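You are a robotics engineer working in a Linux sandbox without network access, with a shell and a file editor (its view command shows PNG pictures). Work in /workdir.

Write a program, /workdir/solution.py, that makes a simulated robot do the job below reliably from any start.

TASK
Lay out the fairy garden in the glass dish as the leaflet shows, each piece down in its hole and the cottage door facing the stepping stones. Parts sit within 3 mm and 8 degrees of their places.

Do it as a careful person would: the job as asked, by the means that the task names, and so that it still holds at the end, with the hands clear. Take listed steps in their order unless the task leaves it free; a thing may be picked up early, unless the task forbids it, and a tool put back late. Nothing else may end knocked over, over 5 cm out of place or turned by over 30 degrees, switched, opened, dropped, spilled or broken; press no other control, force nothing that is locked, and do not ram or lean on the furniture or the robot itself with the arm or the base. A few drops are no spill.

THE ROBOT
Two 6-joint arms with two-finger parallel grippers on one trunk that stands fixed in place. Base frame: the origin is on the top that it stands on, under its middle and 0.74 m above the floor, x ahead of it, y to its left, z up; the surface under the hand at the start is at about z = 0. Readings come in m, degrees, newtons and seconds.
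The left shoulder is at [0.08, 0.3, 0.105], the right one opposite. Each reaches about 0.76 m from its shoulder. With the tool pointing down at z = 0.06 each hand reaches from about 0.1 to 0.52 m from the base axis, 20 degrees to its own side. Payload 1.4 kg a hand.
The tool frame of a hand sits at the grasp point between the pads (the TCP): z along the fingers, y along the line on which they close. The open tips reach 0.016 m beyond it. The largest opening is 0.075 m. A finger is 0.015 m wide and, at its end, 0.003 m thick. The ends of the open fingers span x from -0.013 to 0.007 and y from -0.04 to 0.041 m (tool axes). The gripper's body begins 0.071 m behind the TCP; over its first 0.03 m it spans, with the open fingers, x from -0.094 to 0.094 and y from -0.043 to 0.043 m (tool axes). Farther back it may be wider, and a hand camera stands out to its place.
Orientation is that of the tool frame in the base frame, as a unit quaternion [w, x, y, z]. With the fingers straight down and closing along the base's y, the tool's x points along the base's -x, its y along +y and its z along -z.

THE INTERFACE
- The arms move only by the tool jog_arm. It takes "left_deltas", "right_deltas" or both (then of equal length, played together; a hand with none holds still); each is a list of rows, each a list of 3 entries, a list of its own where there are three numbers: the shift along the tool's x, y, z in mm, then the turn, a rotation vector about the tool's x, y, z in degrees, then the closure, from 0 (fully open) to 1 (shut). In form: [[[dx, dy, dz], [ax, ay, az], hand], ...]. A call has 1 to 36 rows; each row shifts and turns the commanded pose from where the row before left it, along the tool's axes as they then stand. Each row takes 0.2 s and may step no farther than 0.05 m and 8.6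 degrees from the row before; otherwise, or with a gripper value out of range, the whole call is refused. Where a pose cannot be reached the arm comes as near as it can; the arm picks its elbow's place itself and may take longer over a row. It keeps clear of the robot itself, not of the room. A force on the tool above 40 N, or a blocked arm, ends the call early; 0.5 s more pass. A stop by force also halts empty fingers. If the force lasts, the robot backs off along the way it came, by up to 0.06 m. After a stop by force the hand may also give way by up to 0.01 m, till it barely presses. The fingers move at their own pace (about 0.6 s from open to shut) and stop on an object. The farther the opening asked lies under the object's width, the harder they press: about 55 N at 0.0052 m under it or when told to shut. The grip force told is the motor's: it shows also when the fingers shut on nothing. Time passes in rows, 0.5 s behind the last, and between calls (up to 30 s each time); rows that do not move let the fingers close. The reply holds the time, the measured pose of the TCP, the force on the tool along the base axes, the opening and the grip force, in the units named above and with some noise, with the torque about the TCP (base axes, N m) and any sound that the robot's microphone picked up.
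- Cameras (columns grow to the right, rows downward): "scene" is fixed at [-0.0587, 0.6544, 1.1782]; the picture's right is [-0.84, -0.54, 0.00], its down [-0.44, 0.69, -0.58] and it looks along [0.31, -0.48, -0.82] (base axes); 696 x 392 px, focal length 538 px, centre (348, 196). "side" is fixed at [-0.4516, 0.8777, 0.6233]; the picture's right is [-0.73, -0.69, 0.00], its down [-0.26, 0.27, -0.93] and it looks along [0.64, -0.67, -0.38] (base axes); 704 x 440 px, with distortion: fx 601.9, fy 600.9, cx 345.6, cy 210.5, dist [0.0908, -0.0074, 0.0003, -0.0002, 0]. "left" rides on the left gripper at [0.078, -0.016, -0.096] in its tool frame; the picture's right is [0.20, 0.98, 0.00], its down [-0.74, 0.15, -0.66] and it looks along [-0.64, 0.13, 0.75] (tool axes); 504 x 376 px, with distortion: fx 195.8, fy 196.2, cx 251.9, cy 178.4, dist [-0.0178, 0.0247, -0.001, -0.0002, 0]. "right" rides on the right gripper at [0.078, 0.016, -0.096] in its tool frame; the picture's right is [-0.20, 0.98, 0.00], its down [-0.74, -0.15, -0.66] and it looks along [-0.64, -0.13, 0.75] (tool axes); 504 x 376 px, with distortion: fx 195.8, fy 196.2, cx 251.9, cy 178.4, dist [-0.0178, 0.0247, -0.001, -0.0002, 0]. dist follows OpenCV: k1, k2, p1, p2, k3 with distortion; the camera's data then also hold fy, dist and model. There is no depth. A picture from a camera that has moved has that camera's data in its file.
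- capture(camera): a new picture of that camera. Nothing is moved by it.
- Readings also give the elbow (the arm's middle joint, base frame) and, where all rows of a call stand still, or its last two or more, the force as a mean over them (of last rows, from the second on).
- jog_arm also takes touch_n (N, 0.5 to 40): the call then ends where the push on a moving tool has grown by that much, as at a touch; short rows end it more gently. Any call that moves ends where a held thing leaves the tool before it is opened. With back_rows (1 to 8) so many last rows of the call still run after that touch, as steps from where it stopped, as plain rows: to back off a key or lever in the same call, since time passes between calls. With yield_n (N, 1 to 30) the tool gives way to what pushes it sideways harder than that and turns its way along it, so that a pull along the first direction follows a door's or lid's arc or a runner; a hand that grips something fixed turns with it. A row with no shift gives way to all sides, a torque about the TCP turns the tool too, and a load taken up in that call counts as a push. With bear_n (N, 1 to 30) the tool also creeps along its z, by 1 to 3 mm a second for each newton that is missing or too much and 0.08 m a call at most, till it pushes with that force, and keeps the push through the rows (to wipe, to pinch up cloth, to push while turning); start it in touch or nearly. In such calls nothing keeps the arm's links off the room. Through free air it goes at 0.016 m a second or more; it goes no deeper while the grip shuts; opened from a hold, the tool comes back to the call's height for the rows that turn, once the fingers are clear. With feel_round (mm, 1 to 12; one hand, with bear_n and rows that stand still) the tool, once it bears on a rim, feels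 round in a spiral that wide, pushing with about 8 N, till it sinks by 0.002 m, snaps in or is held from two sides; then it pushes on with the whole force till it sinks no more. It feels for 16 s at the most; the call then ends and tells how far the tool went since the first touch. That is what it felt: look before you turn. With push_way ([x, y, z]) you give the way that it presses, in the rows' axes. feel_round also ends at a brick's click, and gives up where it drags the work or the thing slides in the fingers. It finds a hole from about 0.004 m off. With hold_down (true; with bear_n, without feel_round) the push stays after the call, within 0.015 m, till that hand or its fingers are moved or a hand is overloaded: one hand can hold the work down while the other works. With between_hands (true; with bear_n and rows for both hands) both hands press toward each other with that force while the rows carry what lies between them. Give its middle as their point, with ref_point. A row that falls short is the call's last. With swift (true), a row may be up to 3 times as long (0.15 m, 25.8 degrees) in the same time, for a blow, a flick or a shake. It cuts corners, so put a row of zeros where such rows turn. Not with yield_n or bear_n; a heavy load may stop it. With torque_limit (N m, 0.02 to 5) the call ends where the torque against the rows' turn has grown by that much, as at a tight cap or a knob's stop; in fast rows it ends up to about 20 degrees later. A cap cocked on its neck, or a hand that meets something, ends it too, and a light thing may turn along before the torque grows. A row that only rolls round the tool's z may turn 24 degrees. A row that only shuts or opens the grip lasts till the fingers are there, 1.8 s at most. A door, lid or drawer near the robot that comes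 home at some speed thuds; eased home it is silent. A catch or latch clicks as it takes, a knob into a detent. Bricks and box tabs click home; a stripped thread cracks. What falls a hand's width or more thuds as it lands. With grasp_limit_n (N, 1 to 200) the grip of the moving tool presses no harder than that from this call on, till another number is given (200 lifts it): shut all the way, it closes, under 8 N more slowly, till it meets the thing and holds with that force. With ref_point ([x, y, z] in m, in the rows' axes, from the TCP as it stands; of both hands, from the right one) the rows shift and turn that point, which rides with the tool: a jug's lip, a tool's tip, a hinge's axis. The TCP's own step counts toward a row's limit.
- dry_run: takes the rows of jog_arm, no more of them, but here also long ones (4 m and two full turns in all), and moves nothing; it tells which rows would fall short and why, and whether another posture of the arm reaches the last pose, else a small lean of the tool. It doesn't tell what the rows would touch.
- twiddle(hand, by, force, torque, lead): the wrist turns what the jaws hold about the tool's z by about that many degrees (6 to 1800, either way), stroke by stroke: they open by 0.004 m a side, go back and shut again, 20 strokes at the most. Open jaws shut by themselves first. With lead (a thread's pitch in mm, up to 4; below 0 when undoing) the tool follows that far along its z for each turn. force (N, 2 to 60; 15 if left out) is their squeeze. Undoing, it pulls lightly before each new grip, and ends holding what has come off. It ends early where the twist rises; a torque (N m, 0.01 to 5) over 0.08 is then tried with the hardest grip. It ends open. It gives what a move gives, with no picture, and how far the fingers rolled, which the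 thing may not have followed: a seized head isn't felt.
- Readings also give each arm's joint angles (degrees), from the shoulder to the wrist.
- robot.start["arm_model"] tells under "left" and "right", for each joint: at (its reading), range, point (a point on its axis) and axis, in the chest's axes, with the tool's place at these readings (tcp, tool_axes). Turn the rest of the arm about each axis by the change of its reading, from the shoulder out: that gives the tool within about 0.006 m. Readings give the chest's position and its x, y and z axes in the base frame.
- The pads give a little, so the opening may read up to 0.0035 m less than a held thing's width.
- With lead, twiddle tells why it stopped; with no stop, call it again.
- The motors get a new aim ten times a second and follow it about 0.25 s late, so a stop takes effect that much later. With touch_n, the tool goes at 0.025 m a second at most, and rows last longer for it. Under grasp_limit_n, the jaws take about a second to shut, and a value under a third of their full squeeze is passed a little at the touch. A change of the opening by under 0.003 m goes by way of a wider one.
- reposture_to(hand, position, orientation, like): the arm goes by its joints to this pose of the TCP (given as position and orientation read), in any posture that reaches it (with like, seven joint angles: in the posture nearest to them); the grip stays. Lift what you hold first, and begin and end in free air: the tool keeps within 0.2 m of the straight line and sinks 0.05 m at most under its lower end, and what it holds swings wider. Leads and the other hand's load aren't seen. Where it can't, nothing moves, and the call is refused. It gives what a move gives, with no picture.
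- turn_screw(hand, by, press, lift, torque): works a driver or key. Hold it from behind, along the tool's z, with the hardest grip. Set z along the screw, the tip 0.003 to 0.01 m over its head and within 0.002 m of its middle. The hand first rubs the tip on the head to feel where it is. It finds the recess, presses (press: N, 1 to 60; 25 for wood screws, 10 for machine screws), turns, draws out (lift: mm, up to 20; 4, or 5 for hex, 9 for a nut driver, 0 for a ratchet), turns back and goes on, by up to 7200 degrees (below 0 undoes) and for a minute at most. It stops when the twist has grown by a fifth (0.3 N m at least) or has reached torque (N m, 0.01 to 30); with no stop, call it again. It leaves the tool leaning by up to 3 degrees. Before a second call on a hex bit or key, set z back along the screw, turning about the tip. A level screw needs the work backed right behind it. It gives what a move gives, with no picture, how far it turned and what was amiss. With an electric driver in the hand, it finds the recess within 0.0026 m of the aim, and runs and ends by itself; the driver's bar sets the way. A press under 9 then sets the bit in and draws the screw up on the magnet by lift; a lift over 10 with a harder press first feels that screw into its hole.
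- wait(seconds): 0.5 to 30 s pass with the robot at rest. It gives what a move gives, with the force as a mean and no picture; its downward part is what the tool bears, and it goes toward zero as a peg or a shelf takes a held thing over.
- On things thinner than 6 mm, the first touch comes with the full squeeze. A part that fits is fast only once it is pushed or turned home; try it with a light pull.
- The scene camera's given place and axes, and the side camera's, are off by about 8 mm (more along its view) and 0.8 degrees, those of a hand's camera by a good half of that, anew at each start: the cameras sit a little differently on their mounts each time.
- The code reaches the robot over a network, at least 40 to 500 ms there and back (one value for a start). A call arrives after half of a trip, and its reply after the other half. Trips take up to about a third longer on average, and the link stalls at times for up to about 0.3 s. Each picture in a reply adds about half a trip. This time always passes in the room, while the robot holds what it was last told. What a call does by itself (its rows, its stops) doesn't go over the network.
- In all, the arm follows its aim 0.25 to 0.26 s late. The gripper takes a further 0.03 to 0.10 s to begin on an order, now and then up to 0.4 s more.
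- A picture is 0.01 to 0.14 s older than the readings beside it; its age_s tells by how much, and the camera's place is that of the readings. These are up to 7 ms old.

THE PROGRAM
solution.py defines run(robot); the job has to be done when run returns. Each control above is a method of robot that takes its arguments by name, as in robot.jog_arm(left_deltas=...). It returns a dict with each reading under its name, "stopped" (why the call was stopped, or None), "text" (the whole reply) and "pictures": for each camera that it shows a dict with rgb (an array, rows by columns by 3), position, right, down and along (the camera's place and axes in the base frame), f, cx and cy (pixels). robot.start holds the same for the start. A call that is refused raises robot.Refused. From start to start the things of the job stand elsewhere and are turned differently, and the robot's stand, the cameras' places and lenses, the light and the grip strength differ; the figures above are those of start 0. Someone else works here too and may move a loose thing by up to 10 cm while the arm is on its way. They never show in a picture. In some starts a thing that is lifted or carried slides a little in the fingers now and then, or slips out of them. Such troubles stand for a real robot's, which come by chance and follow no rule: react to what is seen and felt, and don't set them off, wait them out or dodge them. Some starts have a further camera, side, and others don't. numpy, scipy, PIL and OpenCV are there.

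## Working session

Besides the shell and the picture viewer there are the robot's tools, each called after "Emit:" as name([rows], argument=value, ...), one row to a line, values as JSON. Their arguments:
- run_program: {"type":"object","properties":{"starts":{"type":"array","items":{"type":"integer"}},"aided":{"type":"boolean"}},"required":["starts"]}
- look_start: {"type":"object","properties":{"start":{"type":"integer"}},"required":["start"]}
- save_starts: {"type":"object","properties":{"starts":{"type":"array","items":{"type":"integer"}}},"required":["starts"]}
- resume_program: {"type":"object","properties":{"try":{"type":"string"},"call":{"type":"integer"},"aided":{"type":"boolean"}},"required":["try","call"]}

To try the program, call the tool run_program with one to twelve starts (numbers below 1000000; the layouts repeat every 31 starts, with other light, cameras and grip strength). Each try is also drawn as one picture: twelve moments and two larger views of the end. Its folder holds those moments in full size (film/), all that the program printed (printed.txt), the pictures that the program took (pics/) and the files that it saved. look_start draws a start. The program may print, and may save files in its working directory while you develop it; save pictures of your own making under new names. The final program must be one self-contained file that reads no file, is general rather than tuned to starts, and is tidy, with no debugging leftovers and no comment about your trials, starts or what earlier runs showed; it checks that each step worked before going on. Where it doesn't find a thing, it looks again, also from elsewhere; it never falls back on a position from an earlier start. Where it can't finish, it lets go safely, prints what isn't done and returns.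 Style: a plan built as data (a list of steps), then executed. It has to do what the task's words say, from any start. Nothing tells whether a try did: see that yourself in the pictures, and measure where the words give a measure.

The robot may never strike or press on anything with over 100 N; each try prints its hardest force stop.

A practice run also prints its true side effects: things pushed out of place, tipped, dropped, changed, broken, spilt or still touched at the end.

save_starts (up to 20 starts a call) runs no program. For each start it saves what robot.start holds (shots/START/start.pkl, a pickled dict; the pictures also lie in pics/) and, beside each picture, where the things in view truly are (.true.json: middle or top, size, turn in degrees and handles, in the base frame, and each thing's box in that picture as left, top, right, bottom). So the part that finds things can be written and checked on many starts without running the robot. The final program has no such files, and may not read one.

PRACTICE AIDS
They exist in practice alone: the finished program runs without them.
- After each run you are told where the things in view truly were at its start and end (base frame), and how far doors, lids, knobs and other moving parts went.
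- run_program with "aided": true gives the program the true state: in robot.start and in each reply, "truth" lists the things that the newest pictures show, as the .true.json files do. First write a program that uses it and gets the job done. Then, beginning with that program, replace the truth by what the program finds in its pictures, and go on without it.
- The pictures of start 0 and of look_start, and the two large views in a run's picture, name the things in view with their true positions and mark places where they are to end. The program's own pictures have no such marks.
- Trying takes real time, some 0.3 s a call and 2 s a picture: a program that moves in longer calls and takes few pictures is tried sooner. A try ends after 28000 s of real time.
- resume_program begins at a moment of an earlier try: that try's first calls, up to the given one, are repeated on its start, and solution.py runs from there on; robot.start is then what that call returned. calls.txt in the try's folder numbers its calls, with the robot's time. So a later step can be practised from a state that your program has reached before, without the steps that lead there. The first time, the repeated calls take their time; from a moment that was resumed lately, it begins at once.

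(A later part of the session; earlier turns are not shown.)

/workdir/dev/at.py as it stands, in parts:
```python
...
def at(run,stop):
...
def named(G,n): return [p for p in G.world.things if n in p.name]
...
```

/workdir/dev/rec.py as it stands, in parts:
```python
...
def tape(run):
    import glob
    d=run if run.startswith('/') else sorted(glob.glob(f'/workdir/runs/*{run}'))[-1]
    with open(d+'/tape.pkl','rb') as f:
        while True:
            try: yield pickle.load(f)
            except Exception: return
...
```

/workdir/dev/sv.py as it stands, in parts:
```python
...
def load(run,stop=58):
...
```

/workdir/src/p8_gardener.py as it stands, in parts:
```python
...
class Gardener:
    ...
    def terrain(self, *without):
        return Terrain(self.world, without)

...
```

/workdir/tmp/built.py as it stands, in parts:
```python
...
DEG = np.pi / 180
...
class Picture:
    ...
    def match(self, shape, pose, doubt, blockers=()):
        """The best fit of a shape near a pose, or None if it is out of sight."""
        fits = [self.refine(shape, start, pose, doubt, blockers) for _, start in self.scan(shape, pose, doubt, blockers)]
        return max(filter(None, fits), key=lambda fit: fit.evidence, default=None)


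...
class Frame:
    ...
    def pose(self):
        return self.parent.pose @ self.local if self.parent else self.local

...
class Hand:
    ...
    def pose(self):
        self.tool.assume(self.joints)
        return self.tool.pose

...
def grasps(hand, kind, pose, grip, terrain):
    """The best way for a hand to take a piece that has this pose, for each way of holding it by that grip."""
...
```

```bash
cd /workdir/dev; python - <<'E'
import pickle,numpy as np
np.set_printoptions(precision=1,suppress=True,linewidth=170)
for s in (18,17):
  o=pickle.load(open(f'/workdir/tmp/ld_021_start{s}.pkl','rb'));last=-99
  for x in o:
    if x[1]=='right' and x[0]>last+(14 if s==18 else 30) and x[0]<(490 if s==18 else 900): last=x[0];print(s,x[0],x[2],x[3].round(),x[4])
E
python - <<'E'
from rec import tape
import re,collections
C=collections.Counter()
for i,(n,k,r) in enumerate(tape('021_start18')):
    if isinstance(r,str): print(i,r[:200]);continue
    if n=='jog_arm':
        t=[l for l in r['text'].splitlines() if not re.match(r'(left_|right_|time|chest)',l)]
        for l in t: C[re.sub(r'[-\d.]+','#',l)[:200]]+=1
print(C)
E
```

```text
18 95 None [ 38.  14. 100.  76.   6. -21.] [-0.   0.8  0.4 -0.8 -0.4 -0.3]
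18 111 pond [ 30.  11. 103.  71.  -2.  -1.] [-0.3  0.7  0.2 -0.8 -0.5 -0.2]
18 188 None [26. 39. 67. 70. 12. 66.] [-0.2  1.1 -0.2 -0.2 -0.5 -0.3]
18 216 None [ -3.  -4. 130.  68.   2. -11.] [-0.4  0.7  0.1 -0.6 -0.6 -0.3]
18 232 roof [-22.  -2. 129.  68.  -5.  28.] [-0.2  1.9  1.4 -2.9 -0.6 -0.4]
18 251 None [-13. -25. 141.  61.   5.  37.] [-0.3  0.9  2.3 -3.  -0.5 -0.5]
18 266 None [-12. -25. 144.  58.   5.  38.] [-0.2  1.4  2.  -3.2 -0.4 -0.6]
18 281 roof [34. 21. 78. 75.  5. 38.] [-0.3  0.6  2.  -2.5 -0.7 -0.5]
18 296 None [-56.  -7. 128.  48.  -2.  -5.] [-0.1  1.7  1.8 -3.2 -0.6 -0.4]
18 315 chimney [ 35.  19.  76.  77.  -5. -16.] [-0.5  0.6  2.8 -2.9 -0.9 -0.7]
18 332 None [ -3.  32.  81.  73. -16.  88.] [-0.2  1.2  1.9 -2.8 -0.5 -0.7]
18 347 yellow toadstool [ 15.   9. 105.  70. -16.  98.] [-0.3  0.9  2.7 -3.3 -0.7 -0.3]
18 367 None [ 19.  40.  64.  79.  -6. -70.] [-0.2  0.7  2.6 -2.8 -0.5 -0.4]
18 383 red toadstool [ 48.  25.  79.  80.  -4. -73.] [-0.2  1.   2.4 -2.6 -0.6 -0.3]
18 398 None [-11.  38.  68.  78.   0. -97.] [-0.2  1.1  2.2 -2.6 -0.6 -0.5]
18 413 red toadstool [ 56.  20.  87.  79.  -1. -61.] [ 0.   0.9  2.  -2.6 -0.6 -0.2]
18 465 None [  61.   52.   49.   80.    8. -108.] [-0.2  0.1  2.  -2.6 -0.7 -0.3]
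18 480 fern [  9.  19.  91.  76. -10.  72.] [ 0.3  1.1  2.2 -2.6 -0.7  0.1]
17 261 None [-13. -16. 138.  60.  -1. -73.] [-0.7  0.5  0.8 -0.9 -0.5 -0.8]
17 320 None [ -8.  -9. 128.  46. -13. -37.] [-1.   0.6  0.3 -0.6 -0.8 -1. ]
17 351 yellow toadstool [54. 41. 55. 67. -2.  0.] [-0.4  0.5  1.2 -0.9 -0.6 -0.9]
17 385 None [  6.   6. 113.  62.  -2.  -1.] [-0.1  0.5  0.9 -1.  -0.  -0.5]
17 561 None [ 18.   5. 115.  39.  10.  21.] [-0.5  0.4  0.9 -1.2 -0.6 -0.7]
17 592 fence [ 68.  50.  40.  65.  -9. -19.] [-0.2 -0.1  2.3 -1.3 -0.4 -0.7]
17 623 fence [ 68.  49.  43.  63.  -9. -19.] [-0.4 -0.2  1.9 -1.3 -0.6 -0.7]
17 656 fence [ 67.  49.  41.  64. -10. -19.] [-0.2  0.4  1.4 -1.  -0.4 -0.7]
17 688 fence [ 68.  49.  44.  62.  -9. -19.] [-0.3 -0.8  1.7 -1.5 -0.7 -0.6]
17 720 None [ 17.  18. 101.  62.  -2. -67.] [-0.4  0.5  1.3 -1.4 -0.6 -0.8]
17 753 fence [  70.   29.   75.   76.   -2. -109.] [-0.3  0.5  1.5 -1.4 -0.3 -0.5]
17 785 fence [  71.   30.   75.   75.   -2. -108.] [-0.3  0.2  1.8 -1.6 -0.5 -0.7]
17 817 fence [  71.   30.   75.   75.   -2. -107.] [-0.2 -0.3  1.5 -1.3 -0.8 -0.5]
17 850 fence [58. 39. 62. 80. -2. 60.] [-0.1 -0.5  1.4 -1.1 -0.4 -0.4]
17 882 fence [58. 39. 61. 80. -2. 60.] [ 0.1  0.3  1.7 -1.3 -0.5 -0.1]
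Counter({"right joints allow a turn about the tool's z of: [#, #]": 699, "left joints allow a turn about the tool's z of: [#, #]": 171, 'the left forearm leant on something, up to # N': 1})
```

```bash
cd /workdir/dev; ./lg 021_start18 214 285 "hover" 190; python - <<'E'
from rec import tape
import re,numpy as np
for i,(n,k,r) in enumerate(tape('021_start18')):
    if n=='jog_arm' and 'leant' in r['text']: print(i,r['text'][:700])
    if 216<=i<=232: print(i,n,[(a,len(b)) for a,b in k.items()],r.get('time'),r.get('stopped'),r.get('right_joint angles'),r.get('right_gripper_width'),r['text'][:100] if n=='dry_run' else '')
E
```

```text
214 sight roof 0.70 [0 0 0 0 0.1 0] | err [1.8 -4.7 -0.5] tilt 0/0 foot 0
217 sight roof 0.61 [0 0 0 0.1 0.1 0] | err [1.9 -4.6 -0.5] tilt 0/0 foot 0
225 down 0 [-0.2 -0.4 0 -0.2 -0.2 -1.4] | err [1.9 -4.6 -0.5] tilt 0/0 foot 0
227 held 51.20 [0 -0.6 0 -2.8 0 4.4] | err [2.9 -3.8 -1.5] tilt 0/0 foot 001
231 watch [63.0 nan] [0 -2.0 -0.3 1.6 -0.3 -1.3] | err [1.9 -4.6 0.5] tilt 2/1 foot 037
233 watch [58.9 nan] [0 0.1 -0.1 0.3 0 -0.4] | err [2.0 -4.4 0.6] tilt 0/2 foot 014
242 landed 0 -0.3 of 0 [-0.6 -0.4 -0.1 2.2 -1.0 -0.3] [1.6 -1.4 11.3] | err [1.9 -6.2 -0.2] tilt 1/3 foot -0.001
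246 verify 0.69 False | err [6.2 -6.7 -0.5] tilt 0/0 foot 0
246 ROUTE roof right cost 1.0 tilt 10 width 52 cottage top [-12.3 -24.7 145.9 54.4 5.2 37.5]
249 sight roof 0.62 [0 0 0 0.3 -0.3 0] | err [6.4 -7.0 -0.5] tilt 0/0 foot 0
252 sight roof 0.55 [0 0 0 0 0.1 0] | err [6.4 -6.9 -0.5] tilt 0/0 foot 0
268 down 0 [-0.3 -0.8 0.2 3.2 -1.4 -0.3] | err [6.4 -6.9 -0.5] tilt 0/0 foot 0
270 held 51.20 [0 -1.3 0 -6.4 0 4.3] | err [5.2 -7.1 -1.4] tilt 1/1 foot 0
274 shifted roof 39.46 1.00 [-0.4 2.5 0.5 -1.5 -0.3 -10.0]
274 watch [63.5 67.8] [0.3 2.5 -0.5 3.3 -0.3 9.4] | err [-0.5 -0.5 0.6] tilt 1/1 foot 0.115
277 watch [64.8 62.9] [0.1 0.1 0.1 0 -0.1 0.1] | err [-0.3 -0.5 -0.1] tilt 1/1 foot 0.116
279 watch [63.3 63.9] [-0.1 0 -0.1 0 0 0] | err [-0.1 -0.7 0.6] tilt 1/1 foot 086
285 landed 0 8.3 of 9.0 [-0.2 0 0 1.3 0.8 -0.7] [2.3 2.5 10.8] | err [-0.5 -1.8 -0.7] tilt 0/1 foot 076
216 jog_arm [('right_deltas', 5)] 284.1 None [-2.7, -3.9, 0.0, 129.9, 67.8, 92.4, -10.5] 0.0696 
217 capture [('camera', 5)] None None None None 
218 dry_run [('right_deltas', 5)] None None None None every row is in reach
219 jog_arm [('right_deltas', 5)] 285.9 None [-2.7, -2.9, 0.0, 131.9, 64.6, 92.2, -10.3] 0.0696 
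220 jog_arm [('right_deltas', 1)] 286.7 None [-2.7, -2.4, 0.0, 132.3, 63.5, 92.3, -10.3] 0.0696 
221 jog_arm [('right_deltas', 1)] 287.5 None [-2.7, -1.6, 0.0, 132.3, 63.5, 92.3, -10.3] 0.0696 
222 jog_arm [('right_deltas', 1)] 288.3 None [-2.7, -1.6, 0.0, 132.4, 63.5, 92.3, -10.3] 0.0696 
223 jog_arm [('right_deltas', 1)] 289.1 None [-2.7, -1.6, 0.0, 132.4, 63.5, 92.3, -10.3] 0.0696 
224 jog_arm [('right_deltas', 1)] 289.8 None [-2.7, -1.6, 0.0, 132.4, 63.5, 92.3, -10.3] 0.0696 
225 jog_arm [('right_deltas', 1)] 290.6 None [-2.7, -1.6, 0.0, 132.4, 63.5, 92.3, -10.3] 0.0696 
226 jog_arm [('right_deltas', 1)] 291.4 None [-3.0, -2.0, 0.0, 132.3, 63.7, 92.3, -10.5] 0.0696 
227 jog_arm [('right_deltas', 1)] 292.9 None [-3.0, -2.1, 0.0, 132.1, 64.4, 92.2, -10.6] 0.0512 
228 jog_arm [('right_deltas', 5)] 294.4 None [-3.0, -4.4, 0.0, 126.5, 72.9, 92.2, -10.7] 0.0512 
229 dry_run [('right_deltas', 8)] None None None None every row is in reach
230 jog_arm [('right_deltas', 9)] 296.9 None [-21.2, -5.6, 0.0, 126.4, 72.9, 86.5, 28.1] 0.0512 
231 capture [('camera', 5)] None None None None 
232 jog_arm [('right_deltas', 5)] 298.6 None [-22.5, -1.8, 0.0, 129.0, 68.3, 85.2, 27.8] 0.0512 
982 time: 1252.9
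left_position: [0.2628, 0.3955, 0.2408]
left_orientation: [0.173, -0.215, 0.96, 0.04]
left_contact_force: [1.6, 0.9, 2.6]
left_moment: [-0.01, 0.01, 0.0]
left_gripper_width: 0.0584
left_gripper_force: 0.1
left_joint angles: [-25.2, -13.3, 0.0, 88.8, 84.0, 90.0, 0.0]
left_elbow: [0.0229, 0.283, 0.3621]
right_position: [0.2659, -0.4013, 0.2442]
right_orientation: [0.165, 0.212, 0.962, -0.04]
right_contact_force: [1.7, -1.2, -0.3]
right_moment: [-0.07, 0.03, 0.02]
right_gripper_width: 0.0748
right_gripper_force: 0.0
right_joint angles: [-25.9, -11.0, 0.0, 86.1, 85.5, 90.1, -1.0]
right_elbow: [0.0331, -0.287, 0.3641]
left joints allow a turn about the tool's z of: [130.0, -130.0]
th
```

```bash
cd /workdir/dev; python - <<'E'
from rec import tape
import re,numpy as np,glob
for d in sorted(glob.glob('/workdir/runs/02*')+glob.glob('/workdir/runs/018*')):
  prev=None
  for i,(n,k,r) in enumerate(tape(d)):
    if isinstance(r,str): print(d[-12:],i,n,r[:150]);continue
    if n in('jog_arm','reposture_to'):
        t=[l for l in r['text'].splitlines() if not re.match(r'(left_|right_|time|chest|\w+ joints allow)',l)]
        if t: print(d[-12:],i,n,list(k)[0],[x[:110] for x in t]);
        if 'leant' in r['text']: print('   ',prev['left_position'],prev['left_joint angles'],prev['right_position'],'->',r['left_position'],r['right_position'])
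        prev=r
E
./lg 021_start18 694 712 "DRY"; ./lg 021_start18 850 990 "hover" 200 | uniq | head -50
```

```text
s/018_start4 137 jog_arm left_deltas ["left hand out of reach, approached as far as the arm can: row 1 (row 1: the arm would meet the robot's body; s"]
s/018_start4 153 jog_arm left_deltas ["left hand out of reach, approached as far as the arm can: row 1 (row 1: the arm would meet the robot's body; s"]
s/018_start4 159 jog_arm left_deltas ["left hand out of reach, approached as far as the arm can: row 3 (row 3: the arm would meet the robot's body; s"]
s/018_start4 182 jog_arm left_deltas ["left hand out of reach, approached as far as the arm can: row 1 (row 1: the arm would meet the robot's body; s"]
s/018_start4 583 jog_arm left_deltas ["left hand out of reach, approached as far as the arm can: row 3 (row 3: the arm would meet the robot's body; s"]
s/018_start4 602 jog_arm left_deltas ["left hand out of reach, approached as far as the arm can: row 4 (row 4: the arm would meet the robot's body; s"]
s/018_start4 625 jog_arm left_deltas ["left hand out of reach, approached as far as the arm can: row 1 (row 1: the arm would meet the robot's body; s"]
s/018_start4 626 reposture_to refused it found no way there; nothing moved
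s/018_start4 646 jog_arm left_deltas ["left hand out of reach, approached as far as the arm can: row 5 (row 5: the arm would meet the robot's body; s"]
s/018_start4 647 reposture_to refused it found no way there; nothing moved
s/020_start2 143 jog_arm left_deltas ['heard: thud']
s/020_start9 306 jog_arm right_deltas ['heard: thud']
/021_start13 248 jog_arm left_deltas ["left hand out of reach, approached as far as the arm can: row 1 (row 1: the arm would meet the robot's body; s"]
/021_start18 982 jog_arm left_deltas ['the left forearm leant on something, up to 8 N']
    [-0.0472, -0.2173, 0.1877] [104.3, 31.4, 0.0, 57.1, 58.0, 112.3, 77.7] [0.2658, -0.4011, 0.2445] -> [0.2628, 0.3955, 0.2408] [0.2659, -0.4013, 0.2442]
s/021_start5 153 jog_arm right_deltas ["right hand out of reach, approached as far as the arm can: row 1 (row 1: the arm would meet the robot's body; "]
s/021_start5 356 jog_arm right_deltas ['heard: thud']
694 hover 6 [3.3 4.3 -2.0] [0.9 -0.5 -0.1]
Setback: the right hand does not get to its place.
697 watch [48.5 88.0] [0.1 -0.5 -0.1 0 0 -0.1] | err [-0.5 0.9 1.7] tilt 1/0 foot 063
699 hover 1 [1.5 1.1 -5.2] [-0.2 -0.5 0.2]
700 watch [49.5 79.7] [0.1 -0.1 0 0 0 -0.0] | err [-0.3 0.4 1.3] tilt 1/1 foot 03
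702 hover 1 [0.1 0.6 -5.4] [0.1 -0.3 0.2]
705 landed 0 8.2 of 9.0 [-0.1 -0.5 0.1 1.6 0.3 -0.8] [0.3 -0.7 11.0] | err [-1.9 -0.2 0.4] tilt 0/1 foot 011
709 verify 0.55 False | err [-1.3 0.3 -0.4] tilt 0/0 foot 011
709 ROUTE fence right cost 1.6 tilt 10 width 52 left fence [-19.8 1.6 124.5 55.2 10.5 -99.7]
712 sight fence 0.52 [0.1 -0.1 -0.1 0.1 0.3 0] | err [6.7 -6.4 -0.3] tilt 0/0 foot 011
Setback: the right hand does not get to its place.
Looking for the fence.
887 find leaflet []
887 stands fence 0.44 [1.6 -6.8 0]
887 find fence []
887 stands fence 0.44 [1.6 -6.8 0]
887 find fence []
945 find leaflet []
945 stands fence 0.50 [3.7 -7.4 0]
945 find fence [(0.32, 2.42, 32, -334, 0, 0), (0.3, 2.89, 516, -776, 0, 0), (0.26, 2.67, 499, -180, 0, 0)]
945 searched fence True | err [-251.0 141.6 -20.4] tilt 0/0 foot 02
Setback: no hand can take the fence where it lies.
Looking for the fence.
946 DRY left hand would fall short: row 29 (row 29: the arm would meet the other arm; short by 004 m and 0 degrees; another posture of the arm reaches the last pose)
950 DRY left hand would fall short: row 12, 13, 14, 15, 16, 17, 18, 19 (row 12: the arm would meet the robot's body; short by 003 m and 6.0 degrees; no clear posture reaches the last pose from here; i
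951 DRY left hand would fall short: row 13, 14, 15, 16, 17, 18, 19, 20 (row 13: the arm would meet the robot's body; short by 003 m and 5.0 degrees; no clear posture reaches the last pose from here; i
952 DRY left hand would fall short: row 13, 14, 15, 16, 17, 18, 19, 20 (row 13: the arm would meet the robot's body; short by 002 m and 4.0 degrees; no clear posture reaches the last pose from here; i
953 DRY left hand would fall short: row 14, 15, 16, 17, 18, 19, 20, 21 (row 14: the arm would meet the robot's body; short by 003 m and 6.0 degrees; no clear posture reaches the last pose from here; i
954 DRY left hand would fall short: row 15, 16, 17, 18, 19, 20, 21, 22 (row 15: the arm would meet the robot's body; short by 005 m and 7.0 degrees; no clear posture reaches the last pose from here; i
955 DRY left hand would fall short: row 17, 18, 19, 20, 21, 22, 23, 24 (row 17: the arm would meet the robot's body; short by 005 m and 7.0 degrees; no clear posture reaches the last pose from here; i
956 DRY left hand would fall short: row 2, 3, 18, 19, 20, 21, 22, 23, 24, 25, 26 (row 2: the arm would meet the other arm; short by 008 m and 0 degrees; no clear posture reaches the last pose from her
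958 DRY left hand would fall short: row 12, 13, 14, 15, 16, 17, 18, 19 (row 12: the arm would meet the robot's body; short by 003 m and 6.0 degrees; no clear posture reaches the last pose from here; i
959 DRY left hand would fall short: row 13, 14, 15, 16, 17, 18, 19, 20 (row 13: the arm would meet the robot's body; short by 002 m and 4.0 degrees; no clear posture reaches the last pose from here; i
960 DRY left hand would fall short: row 13, 14, 15, 16, 17, 18, 19, 20 (row 13: the arm would meet the robot's body; short by 002 m and 3.0 degrees; no clear posture reaches the last pose from here; i
961 DRY left hand would fall short: row 14, 15, 16, 17, 18, 19, 20, 21 (row 14: the arm would meet the robot's body; short by 003 m and 5.0 degrees; no clear posture reaches the last pose from here; i
962 DRY left hand would fall short: row 15, 16, 17, 18, 19, 20, 21, 22 (row 15: the arm would meet the robot's body; short by 005 m and 7.0 degrees; no clear posture reaches the last pose from here; i
963 DRY left hand would fall short: row 17, 18, 19, 20, 21, 22, 23, 24 (row 17: the arm would meet the robot's body; short by 005 m and 7.0 degrees; no clear posture reaches the last pose from here; i
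964 DRY left hand would fall short: row 2, 3, 18, 19, 20, 21, 22, 23, 24, 25, 26 (row 2: the arm would meet the other arm; short by 007 m and 0 degrees; no clear posture reaches the last pose from her
Setback: the left hand finds no free way.
968 DRY left hand would fall short: row 2, 3, 4, 5, 6, 7, 8, 9, 10 (row 2: the arm would meet the other arm; short by 007 m and 3.0 degrees; another posture of the arm reaches the last pose)
969 DRY left hand would fall short: row 3, 4, 5, 6, 7, 8, 9, 10, 11 (row 3: the arm would meet the other arm; short by 007 m and 3.0 degrees; another posture of the arm reaches the last pose)
970 DRY left hand would fall short: row 3, 4, 5, 6, 7, 8, 9, 10, 11 (row 3: the arm would meet the other arm; short by 007 m and 3.0 degrees; another posture of the arm reaches the last pose)
971 DRY left hand would fall short: row 3, 4, 5, 6, 7, 8, 9, 10, 11 (row 3: the arm would meet the other arm; short by 007 m and 3.0 degrees; another posture of the arm reaches the last pose)
972 DRY left hand would fall short: row 2, 3, 4, 5, 6, 7, 8, 9, 10, 11, 12 (row 2: the arm would meet the other arm; short by 006 m and 2.0 degrees; another posture of the arm reaches the last pose)
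973 DRY left hand would fall short: row 3, 4, 5, 6, 7, 8, 9, 10, 11, 12, 13, 14 (row 3: the arm would meet the other arm; short by 013 m and 5.0 degrees; another posture of the arm reaches the last po
975 DRY left hand would fall short: row 2, 3, 4, 5, 6, 7, 8, 9, 10 (row 2: the arm would meet the other arm; short by 007 m and 3.0 degrees; another posture of the arm reaches the last pose)
976 DRY left hand would fall short: row 3, 4, 5, 6, 7, 8, 9, 10, 11 (row 3: the arm would meet the other arm; short by 007 m and 3.0 degrees; another posture of the arm reaches the last pose)
977 DRY left hand would fall short: row 3, 4, 5, 6, 7, 8, 9, 10, 11 (row 3: the arm would meet the other arm; short by 007 m and 3.0 degrees; another posture of the arm reaches the last pose)
978 DRY left hand would fall short: row 3, 4, 5, 6, 7, 8, 9, 10, 11 (row 3: the arm would meet the other arm; short by 007 m and 3.0 degrees; another posture of the arm reaches the last pose)
979 DRY left hand would fall short: row 2, 3, 4, 5, 6, 7, 8, 9, 10, 11, 12 (row 2: the arm would meet the other arm; short by 004 m and 1.0 degrees; another posture of the arm reaches the last pose)
980 DRY left hand would fall short: row 3, 4, 5, 6, 7, 8, 9, 10, 11, 12, 13, 14 (row 3: the arm would meet the other arm; short by 012 m and 4.0 degrees; another posture of the arm reaches the last po
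Setback: the left hand finds no free way.
984 find leaflet []
984 stands fence 0.22 [-5.1 -0.4 -0.0]
984 find fence []
984 stands fence 0.22 [-5.1 -0.4 -0.0]
984 find fence []
```

```bash
cd /workdir/dev; cat /tmp/o3 | tr '\n' ';'; cat > e5.py <<'E'
from at import *
G=at('021_start17',143);p=named(G,'cottage')[0];p.known=True;T=G.terrain(p);print(p.centre,p.tilt/DEG,np.arctan2(p.pose[1,0],p.pose[0,0])/DEG)
for h in G.hands:
  for g in p.kind.grips: print(h.side,g[:3],[(round(x.cost),round(np.arccos(-x.pose[2,2])/DEG)) for x in grasps(h,p.kind,p.pose,g,T)])
E
python e5.py; ./lg 021_start17 58 58 | grep -i "cottage"; ./lg 021_start17 60 175 "hover|watch|landed|verify|down|held"; ./lg 021_start17 555 900 "hover|watch|DRY" | cut -c1-130 | awk 'NR<12 || /ROUTE|Setb/ || NR%4==0'
```

```text
dish True False [316.0 129.0  25.0] 0;holder True False [ 393.0 -159.0   10.0] 0;leaflet True False [580.0 126.0 132.0] 0;leaflet True False [ 600.0 -779.0  132.0] 0;pond True True [286.0  53.0  52.0] 0;roof True False [ 295.0 -116.0   21.0] 0;fern True False [203.0 445.0  40.0] 0;fern True False [467.0 501.0  40.0] 0;moss True False [350.0 349.0  18.0] 0;red toadstool True False [447.0 194.0  23.0] 0;red toadstool True False [ 301.0 -274.0   23.0] 0;yellow toadstool True False [ 310.0 -330.0   23.0] 0;cottage False False [111.0  81.0  21.0] 90;chimney True False [ 210.0 -383.0   10.0] 0;stone True True [276.0 135.0  51.0] 0;stone True True [316.0 126.0  51.0] 0;fence True False [ 386.0 -208.0   30.0] 0;fence True False [ 381.0 -243.0   30.0] 0;[0.11 0.08 0.02] 89.70159644532608 -43.148539049159595
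left (30, 0, 36) [(7, 45), (4, 40), (3, 35), (2, 30), (2, 25), (2, 20), (3, 15), (5, 10), (8, 25), (8, 30), (18, 35)]
left (30, 90, 44) []
right (30, 0, 36) [(5, 1), (5, 5)]
right (30, 90, 44) []
58 find cottage []
58 find cottage [(0.44, 2.82, 121, 99, 22, 90), (0.33, 2.2, 122, 99, 21, 89)]
61 sight pond 0.72 [0 0 0 -0.1 0.4 -0.0] | err [0.1 0.4 0.1] tilt 0/0 foot 0
64 sight pond 0.70 [0 0 0 0.1 0 0] | err [0.2 0.4 0.1] tilt 0/0 foot 0
76 shifted pond 25.48 1.00 [-19.2 3.3 -0.1 -0.3 -3.4 -0.5]
91 ROUTE stone left cost 0.3 tilt 0 width 24 door stone [26.3 8.2 120.0 51.1 -0.3 4.1]
94 sight stone 0.78 [0 0 0 0 0.2 -0.0] | err [2.0 0 -0.5] tilt 0/0 foot 0
96 sight stone 0.76 [0 0 0 0.1 0 -0.0] | err [2.1 0 -0.5] tilt 0/0 foot 0
117 ROUTE stone left cost 0.6 tilt 0 width 24 gate stone [14.3 26.2 96.1 56.8 0 99.4]
120 sight stone 0.60 [0 0 0 -0.3 0.1 -0.0] | err [3.0 0.7 -0.5] tilt 0/0 foot 0
122 sight stone 0.45 [0 0 0 0 -0.2 0] | err [3.1 0.6 -0.5] tilt 0/0 foot 0
Setback: no hand can take the cottage where it lies.
Looking for the cottage.
163 find cottage [(0.57, 4.12, 110, 81, 0, 0)]
163 searched cottage True | err [1.0 -0.3 0.1] tilt 0/0 foot 0
163 ROUTE cottage left cost 0.1 tilt 0 width 44 cottage [-70.9 -0.6 124.5 54.5 1.3 -40.1]
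166 sight cottage 0.80 [0 0 0 0.2 -0.1 -0.0] | err [1.2 -0.4 0.1] tilt 0/0 foot 0
169 sight cottage 0.73 [0 0 0 0.1 0 -0.0] | err [1.3 -0.4 0] tilt 0/0 foot 0
555 verify 0.53 True [0.3 0.2 -0.1 -0.3 0.1 0.4] | err [-0.3 0.8 0.4] tilt 0/0 foot 04
555 ROUTE fence right cost 18.7 tilt 25 width 4 left fence [17.9 6.3 117.7 33.9 9.0 20.7]
560 sight fence 0.53 [-0.2 0 -0.2 0 -0.2 0] | err [3.1 -2.0 -0.3] tilt 0/0 foot 011
562 sight fence 0.44 [0 0 0 0 -0.1 0] | err [3.1 -2.2 -0.2] tilt 0/0 foot 011
564 down 0 [0.1 -0.2 -0.1 1.1 0.9 -0.4] | err [3.1 -2.1 -0.3] tilt 0/0 foot 011
566 held 3.10 [0 -0.2 0 -0.8 0 0.9] | err [3.0 -2.1 -0.3] tilt 0/0 foot 011
580 landed 0 -0.3 of 10.0 [-0.4 0 0.1 -1.6 -1.6 -10.3] [2.6 4.1 4.5] | err [1.0 -1.5 1.0] tilt 0/1 foot 05
586 landed 1 0.4 of 10.0 [-0.5 0.2 -0.1 -0.3 0.1 -9.8] [1.3 2.3 5.3] | err [0.6 -1.2 0.5] tilt 1/1 foot 049
598 landed 2 -0.5 of 10.0 [-0.8 0.2 -0.2 0.5 -1.6 -10.5] [2.2 4.6 3.4] | err [0.9 -1.6 0.2] tilt 1/1 foot 05
610 landed 3 0.5 of 10.0 [-1.1 0 -0.2 -1.9 -3.4 -9.7] [0.9 4.2 6.6] | err [1.3 -2.0 0.4] tilt 1/2 foot 049
615 landed 4 -1.0 of 10.0 [-0.9 0.2 0 0.4 -3.2 -11.1] [1.8 6.6 5.1] | err [0.9 -2.0 0.8] tilt 1/1 foot 05
627 landed 5 0.5 of 10.0 [-1.1 0.3 -0.1 -0.4 -1.3 -9.8] [1.6 3.9 5.7] | err [0.7 -2.0 0.5] tilt 1/2 foot 049
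666 landed 9 -0.8 of 10.0 [-0.9 0.6 0 -5.7 -2.7 -10.9] [1.5 4.2 6.9] | err [1.0 -1.6 0.6] tilt 1/2 foot 05
689 landed 13 -1.0 of 10.0 [-0.3 0.2 0 4.1 -1.8 -11.3] [1.7 5.9 5.2] | err [1.3 -2.3 0.9] tilt 0/1 foot 05
714 verify 0.59 True [-0.1 -0.1 0.1 0.3 -0.3 1.1] | err [-0.9 -0.2 0.8] tilt 0/0 foot 04
714 ROUTE fence right cost 0.8 tilt 0 width 52 right fence [17.4 19.3 101.3 60.7 -1.4 -67.5]
722 down 0 [-0.3 0.4 0.2 1.5 0.2 0.2] | err [3.0 -1.7 -0.2] tilt 0/0 foot 011
751 landed 2 -0.8 of 10.0 [-0.3 0.2 0.1 -0.2 -0.2 -12.9] [1.0 3.5 8.3] | err [2.3 -0.6 2.6] tilt 0/0 foot 05
776 landed 6 -0.9 of 10.0 [-0.3 0.2 -0.1 2.1 -1.0 -13.3] [0.1 4.3 8.2] | err [3.0 -0.8 4.0] tilt 0/1 foot 05
808 landed 10 0.1 of 10.0 [-0.8 0.4 0 -4.0 -3.1 -12.9] [-0.2 1.0 9.0] | err [3.1 -0.8 3.5] tilt 1/1 foot 049
827 landed 14 -0.5 of 10.0 [-0.3 0.2 0.1 4.3 0.9 -13.7] [0.7 4.4 8.7] | err [2.8 -0.6 4.4] tilt 0/1 foot 05
Setback: the right hand does not get the fence into its hole.
880 landed 3 -0.2 of 10.0 [-0.4 -0.4 0.3 -1.6 -0.7 -13.7] [3.3 5.9 10.1] | err [-2.1 -0.1 3.4] tilt 1/1 foot 05
899 verify 0.59 True [0.2 -0.1 -0.2 0.9 0.2 0.3] | err [-0.7 -0.5 -0.1] tilt 0/0 foot 04
```

```bash
cd /workdir/dev; cat cov.py; sed -n '/^class Belief/,/^class Tool/p' ../src/p4*.py
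```

```text
from feas import *
r,W,H=setup(0)
def cover(h,st):
    q=h.stance(*st);p=Picture(r.start['pictures'][h.side],h.camera,q,fingers_shape(75))
    pts=TABLE[::2,::2].reshape(-1,3)+.01*UP;s=p.sees(pts)*p.scale(pts)
    # the arms' bases and the own upper arm hide
    L=link_poses(q);occ=[(SHOULDER[k]*(1,1,0),SHOULDER[k]+.02*UP,.04) for k in SHOULDER]+[(origin(L[1])+SHOULDER[h.side],origin(L[2])+SHOULDER[h.side],.03),(np.zeros(3),UP*.07,.045)]
    for t in np.linspace(.1,1,25):
        for o in occ: s=s*(capsule_gap(p.eye+(pts-p.eye)*t,*o)>0)
    return s.reshape(TABLE[::2,::2].shape[:2]),q
def show(S,name):
    C=np.sort([cover(h,st)[0] for h in H for st in S],0)[-2]
    im=cv2.applyColorMap((np.clip(C/1000,0,1)*255).astype(np.uint8),cv2.COLORMAP_JET);im=cv2.resize(im,None,fx=4,fy=4,interpolation=0)
    v=[]
    for s in range(31):
        for t in truth(s):
            if 'centre' in t and t['name'] in list(TN.values())[:8]+['red toadstool','yellow toadstool']:
                c=cell_of(np.array(t['centre']));cv2.circle(im,tuple(int(x) for x in c[::-1]*2),2,(0,0,0),-1);v.append(C[tuple(c//2)])
    print(name,np.sort(v)[:24].round())
    return im[::-1,::-1].copy()
if __name__=='__main__':
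    S2=eval(sys.argv[1])
    for st in S2:
        q=H[0].stance(*st);P=apply(link_poses(q)[-1],gripper_cloud('left',75)[0])+SHOULDER['left'];print(st,(q/DEG).round(),H[0].clearance(q[None],.075)*1000,P.min(0),P.max(0))
    mont([show(SURVEY,'old'),show(S2,'new')],'/workdir/tmp/a.png',1)
class Belief:
    """An extended Kalman filter over the errors of all frames."""

    def __init__(self):
        self.frames = []
        self.covariance = np.zeros((0, 0))

    def add(self, frame, deviations):
        self.frames.append(frame)
        self.covariance = block_diag(self.covariance, np.diag(np.square(deviations)))
        return slice(len(self.covariance) - len(deviations), len(self.covariance))

    def relation(self, frame, reference=None, at=None):
        """How a frame's pose, seen from a reference, depends on the errors, and its covariance."""
        jacobian = frame.jacobian() - (reference.jacobian() if reference else 0)
        jacobian = adjoint(shift(-(origin(frame.pose) if at is None else at))) @ jacobian
        return jacobian, jacobian @ self.covariance @ jacobian.T

    def correct(self, jacobian, information, pull):
        """Take in a measurement of jacobian @ errors, given in information form."""
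        cross = self.covariance @ jacobian.T
        gain = cross @ np.linalg.inv(np.eye(len(pull)) + information @ jacobian @ cross)
        self.covariance -= gain @ information @ cross.T
        self.covariance = (self.covariance + self.covariance.T) / 2
        errors = gain @ pull
        for frame in self.frames:
            frame.absorb(errors[frame.slots])


class Frame:
    """An uncertain pose within a parent frame, or on the table if it has none."""

    def __init__(self, belief, parent, local, deviations):
        self.belief, self.parent, self.local = belief, parent, local
        self.slots = belief.add(self, deviations)

    @property
    def pose(self):
        return self.parent.pose @ self.local if self.parent else self.local

    def absorb(self, step):
        self.local = nudged(self.local, step)

    def twists(self):
        place = shift(origin(self.local))
        return adjoint(self.parent.pose @ place if self.parent else place)

    def jacobian(self):
        jacobian = self.parent.jacobian() if self.parent else np.zeros((6, len(self.belief.covariance)))
        jacobian[:, self.slots] = self.twists()
        return jacobian

    def loosen(self, deviations, keep=1.0):
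        """Add doubt; with keep=0, forget all that was known of this frame's errors."""
        covariance = self.belief.covariance
        covariance[self.slots] *= keep
        covariance[:, self.slots] *= keep
        covariance[self.slots, self.slots] += np.diag(np.square(deviations))


class Linkage(Frame):
    """An arm's joints, whose errors are an offset and a sag under weight for each."""

    def __init__(self, belief, base):
        self.errors = np.r_[np.zeros(6), 0, 0.08, 0.12, 0.3, 0.6, 0.15] * DEG
        offsets, sags = (0.7, 0.8, 0.8, 2.5, 2.5, 2.5), (0, 0.05, 0.1, 0.3, 0.3, 0.2)
        super().__init__(belief, base, np.eye(4), np.r_[offsets, sags] * DEG)
        self.assume(np.zeros(6))

    def bias(self, joints):
        return self.errors[:6] + self.errors[6:] * gravity_torques(joints)

    def assume(self, joints):
        self.joints, self.torques = joints, gravity_torques(joints)
        self.absorb(0)

    def absorb(self, step):
        self.errors += step
        *self.links, self.local = link_poses(self.joints + self.errors[:6] + self.errors[6:] * self.torques)

    def twists(self):
        base = self.parent.pose
        axes = np.array([adjoint(base @ link)[:, axis] for link, axis in zip(self.links, JOINT_AXES)]).T
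        return np.c_[axes, axes * self.torques]


class Tool(Frame):
```

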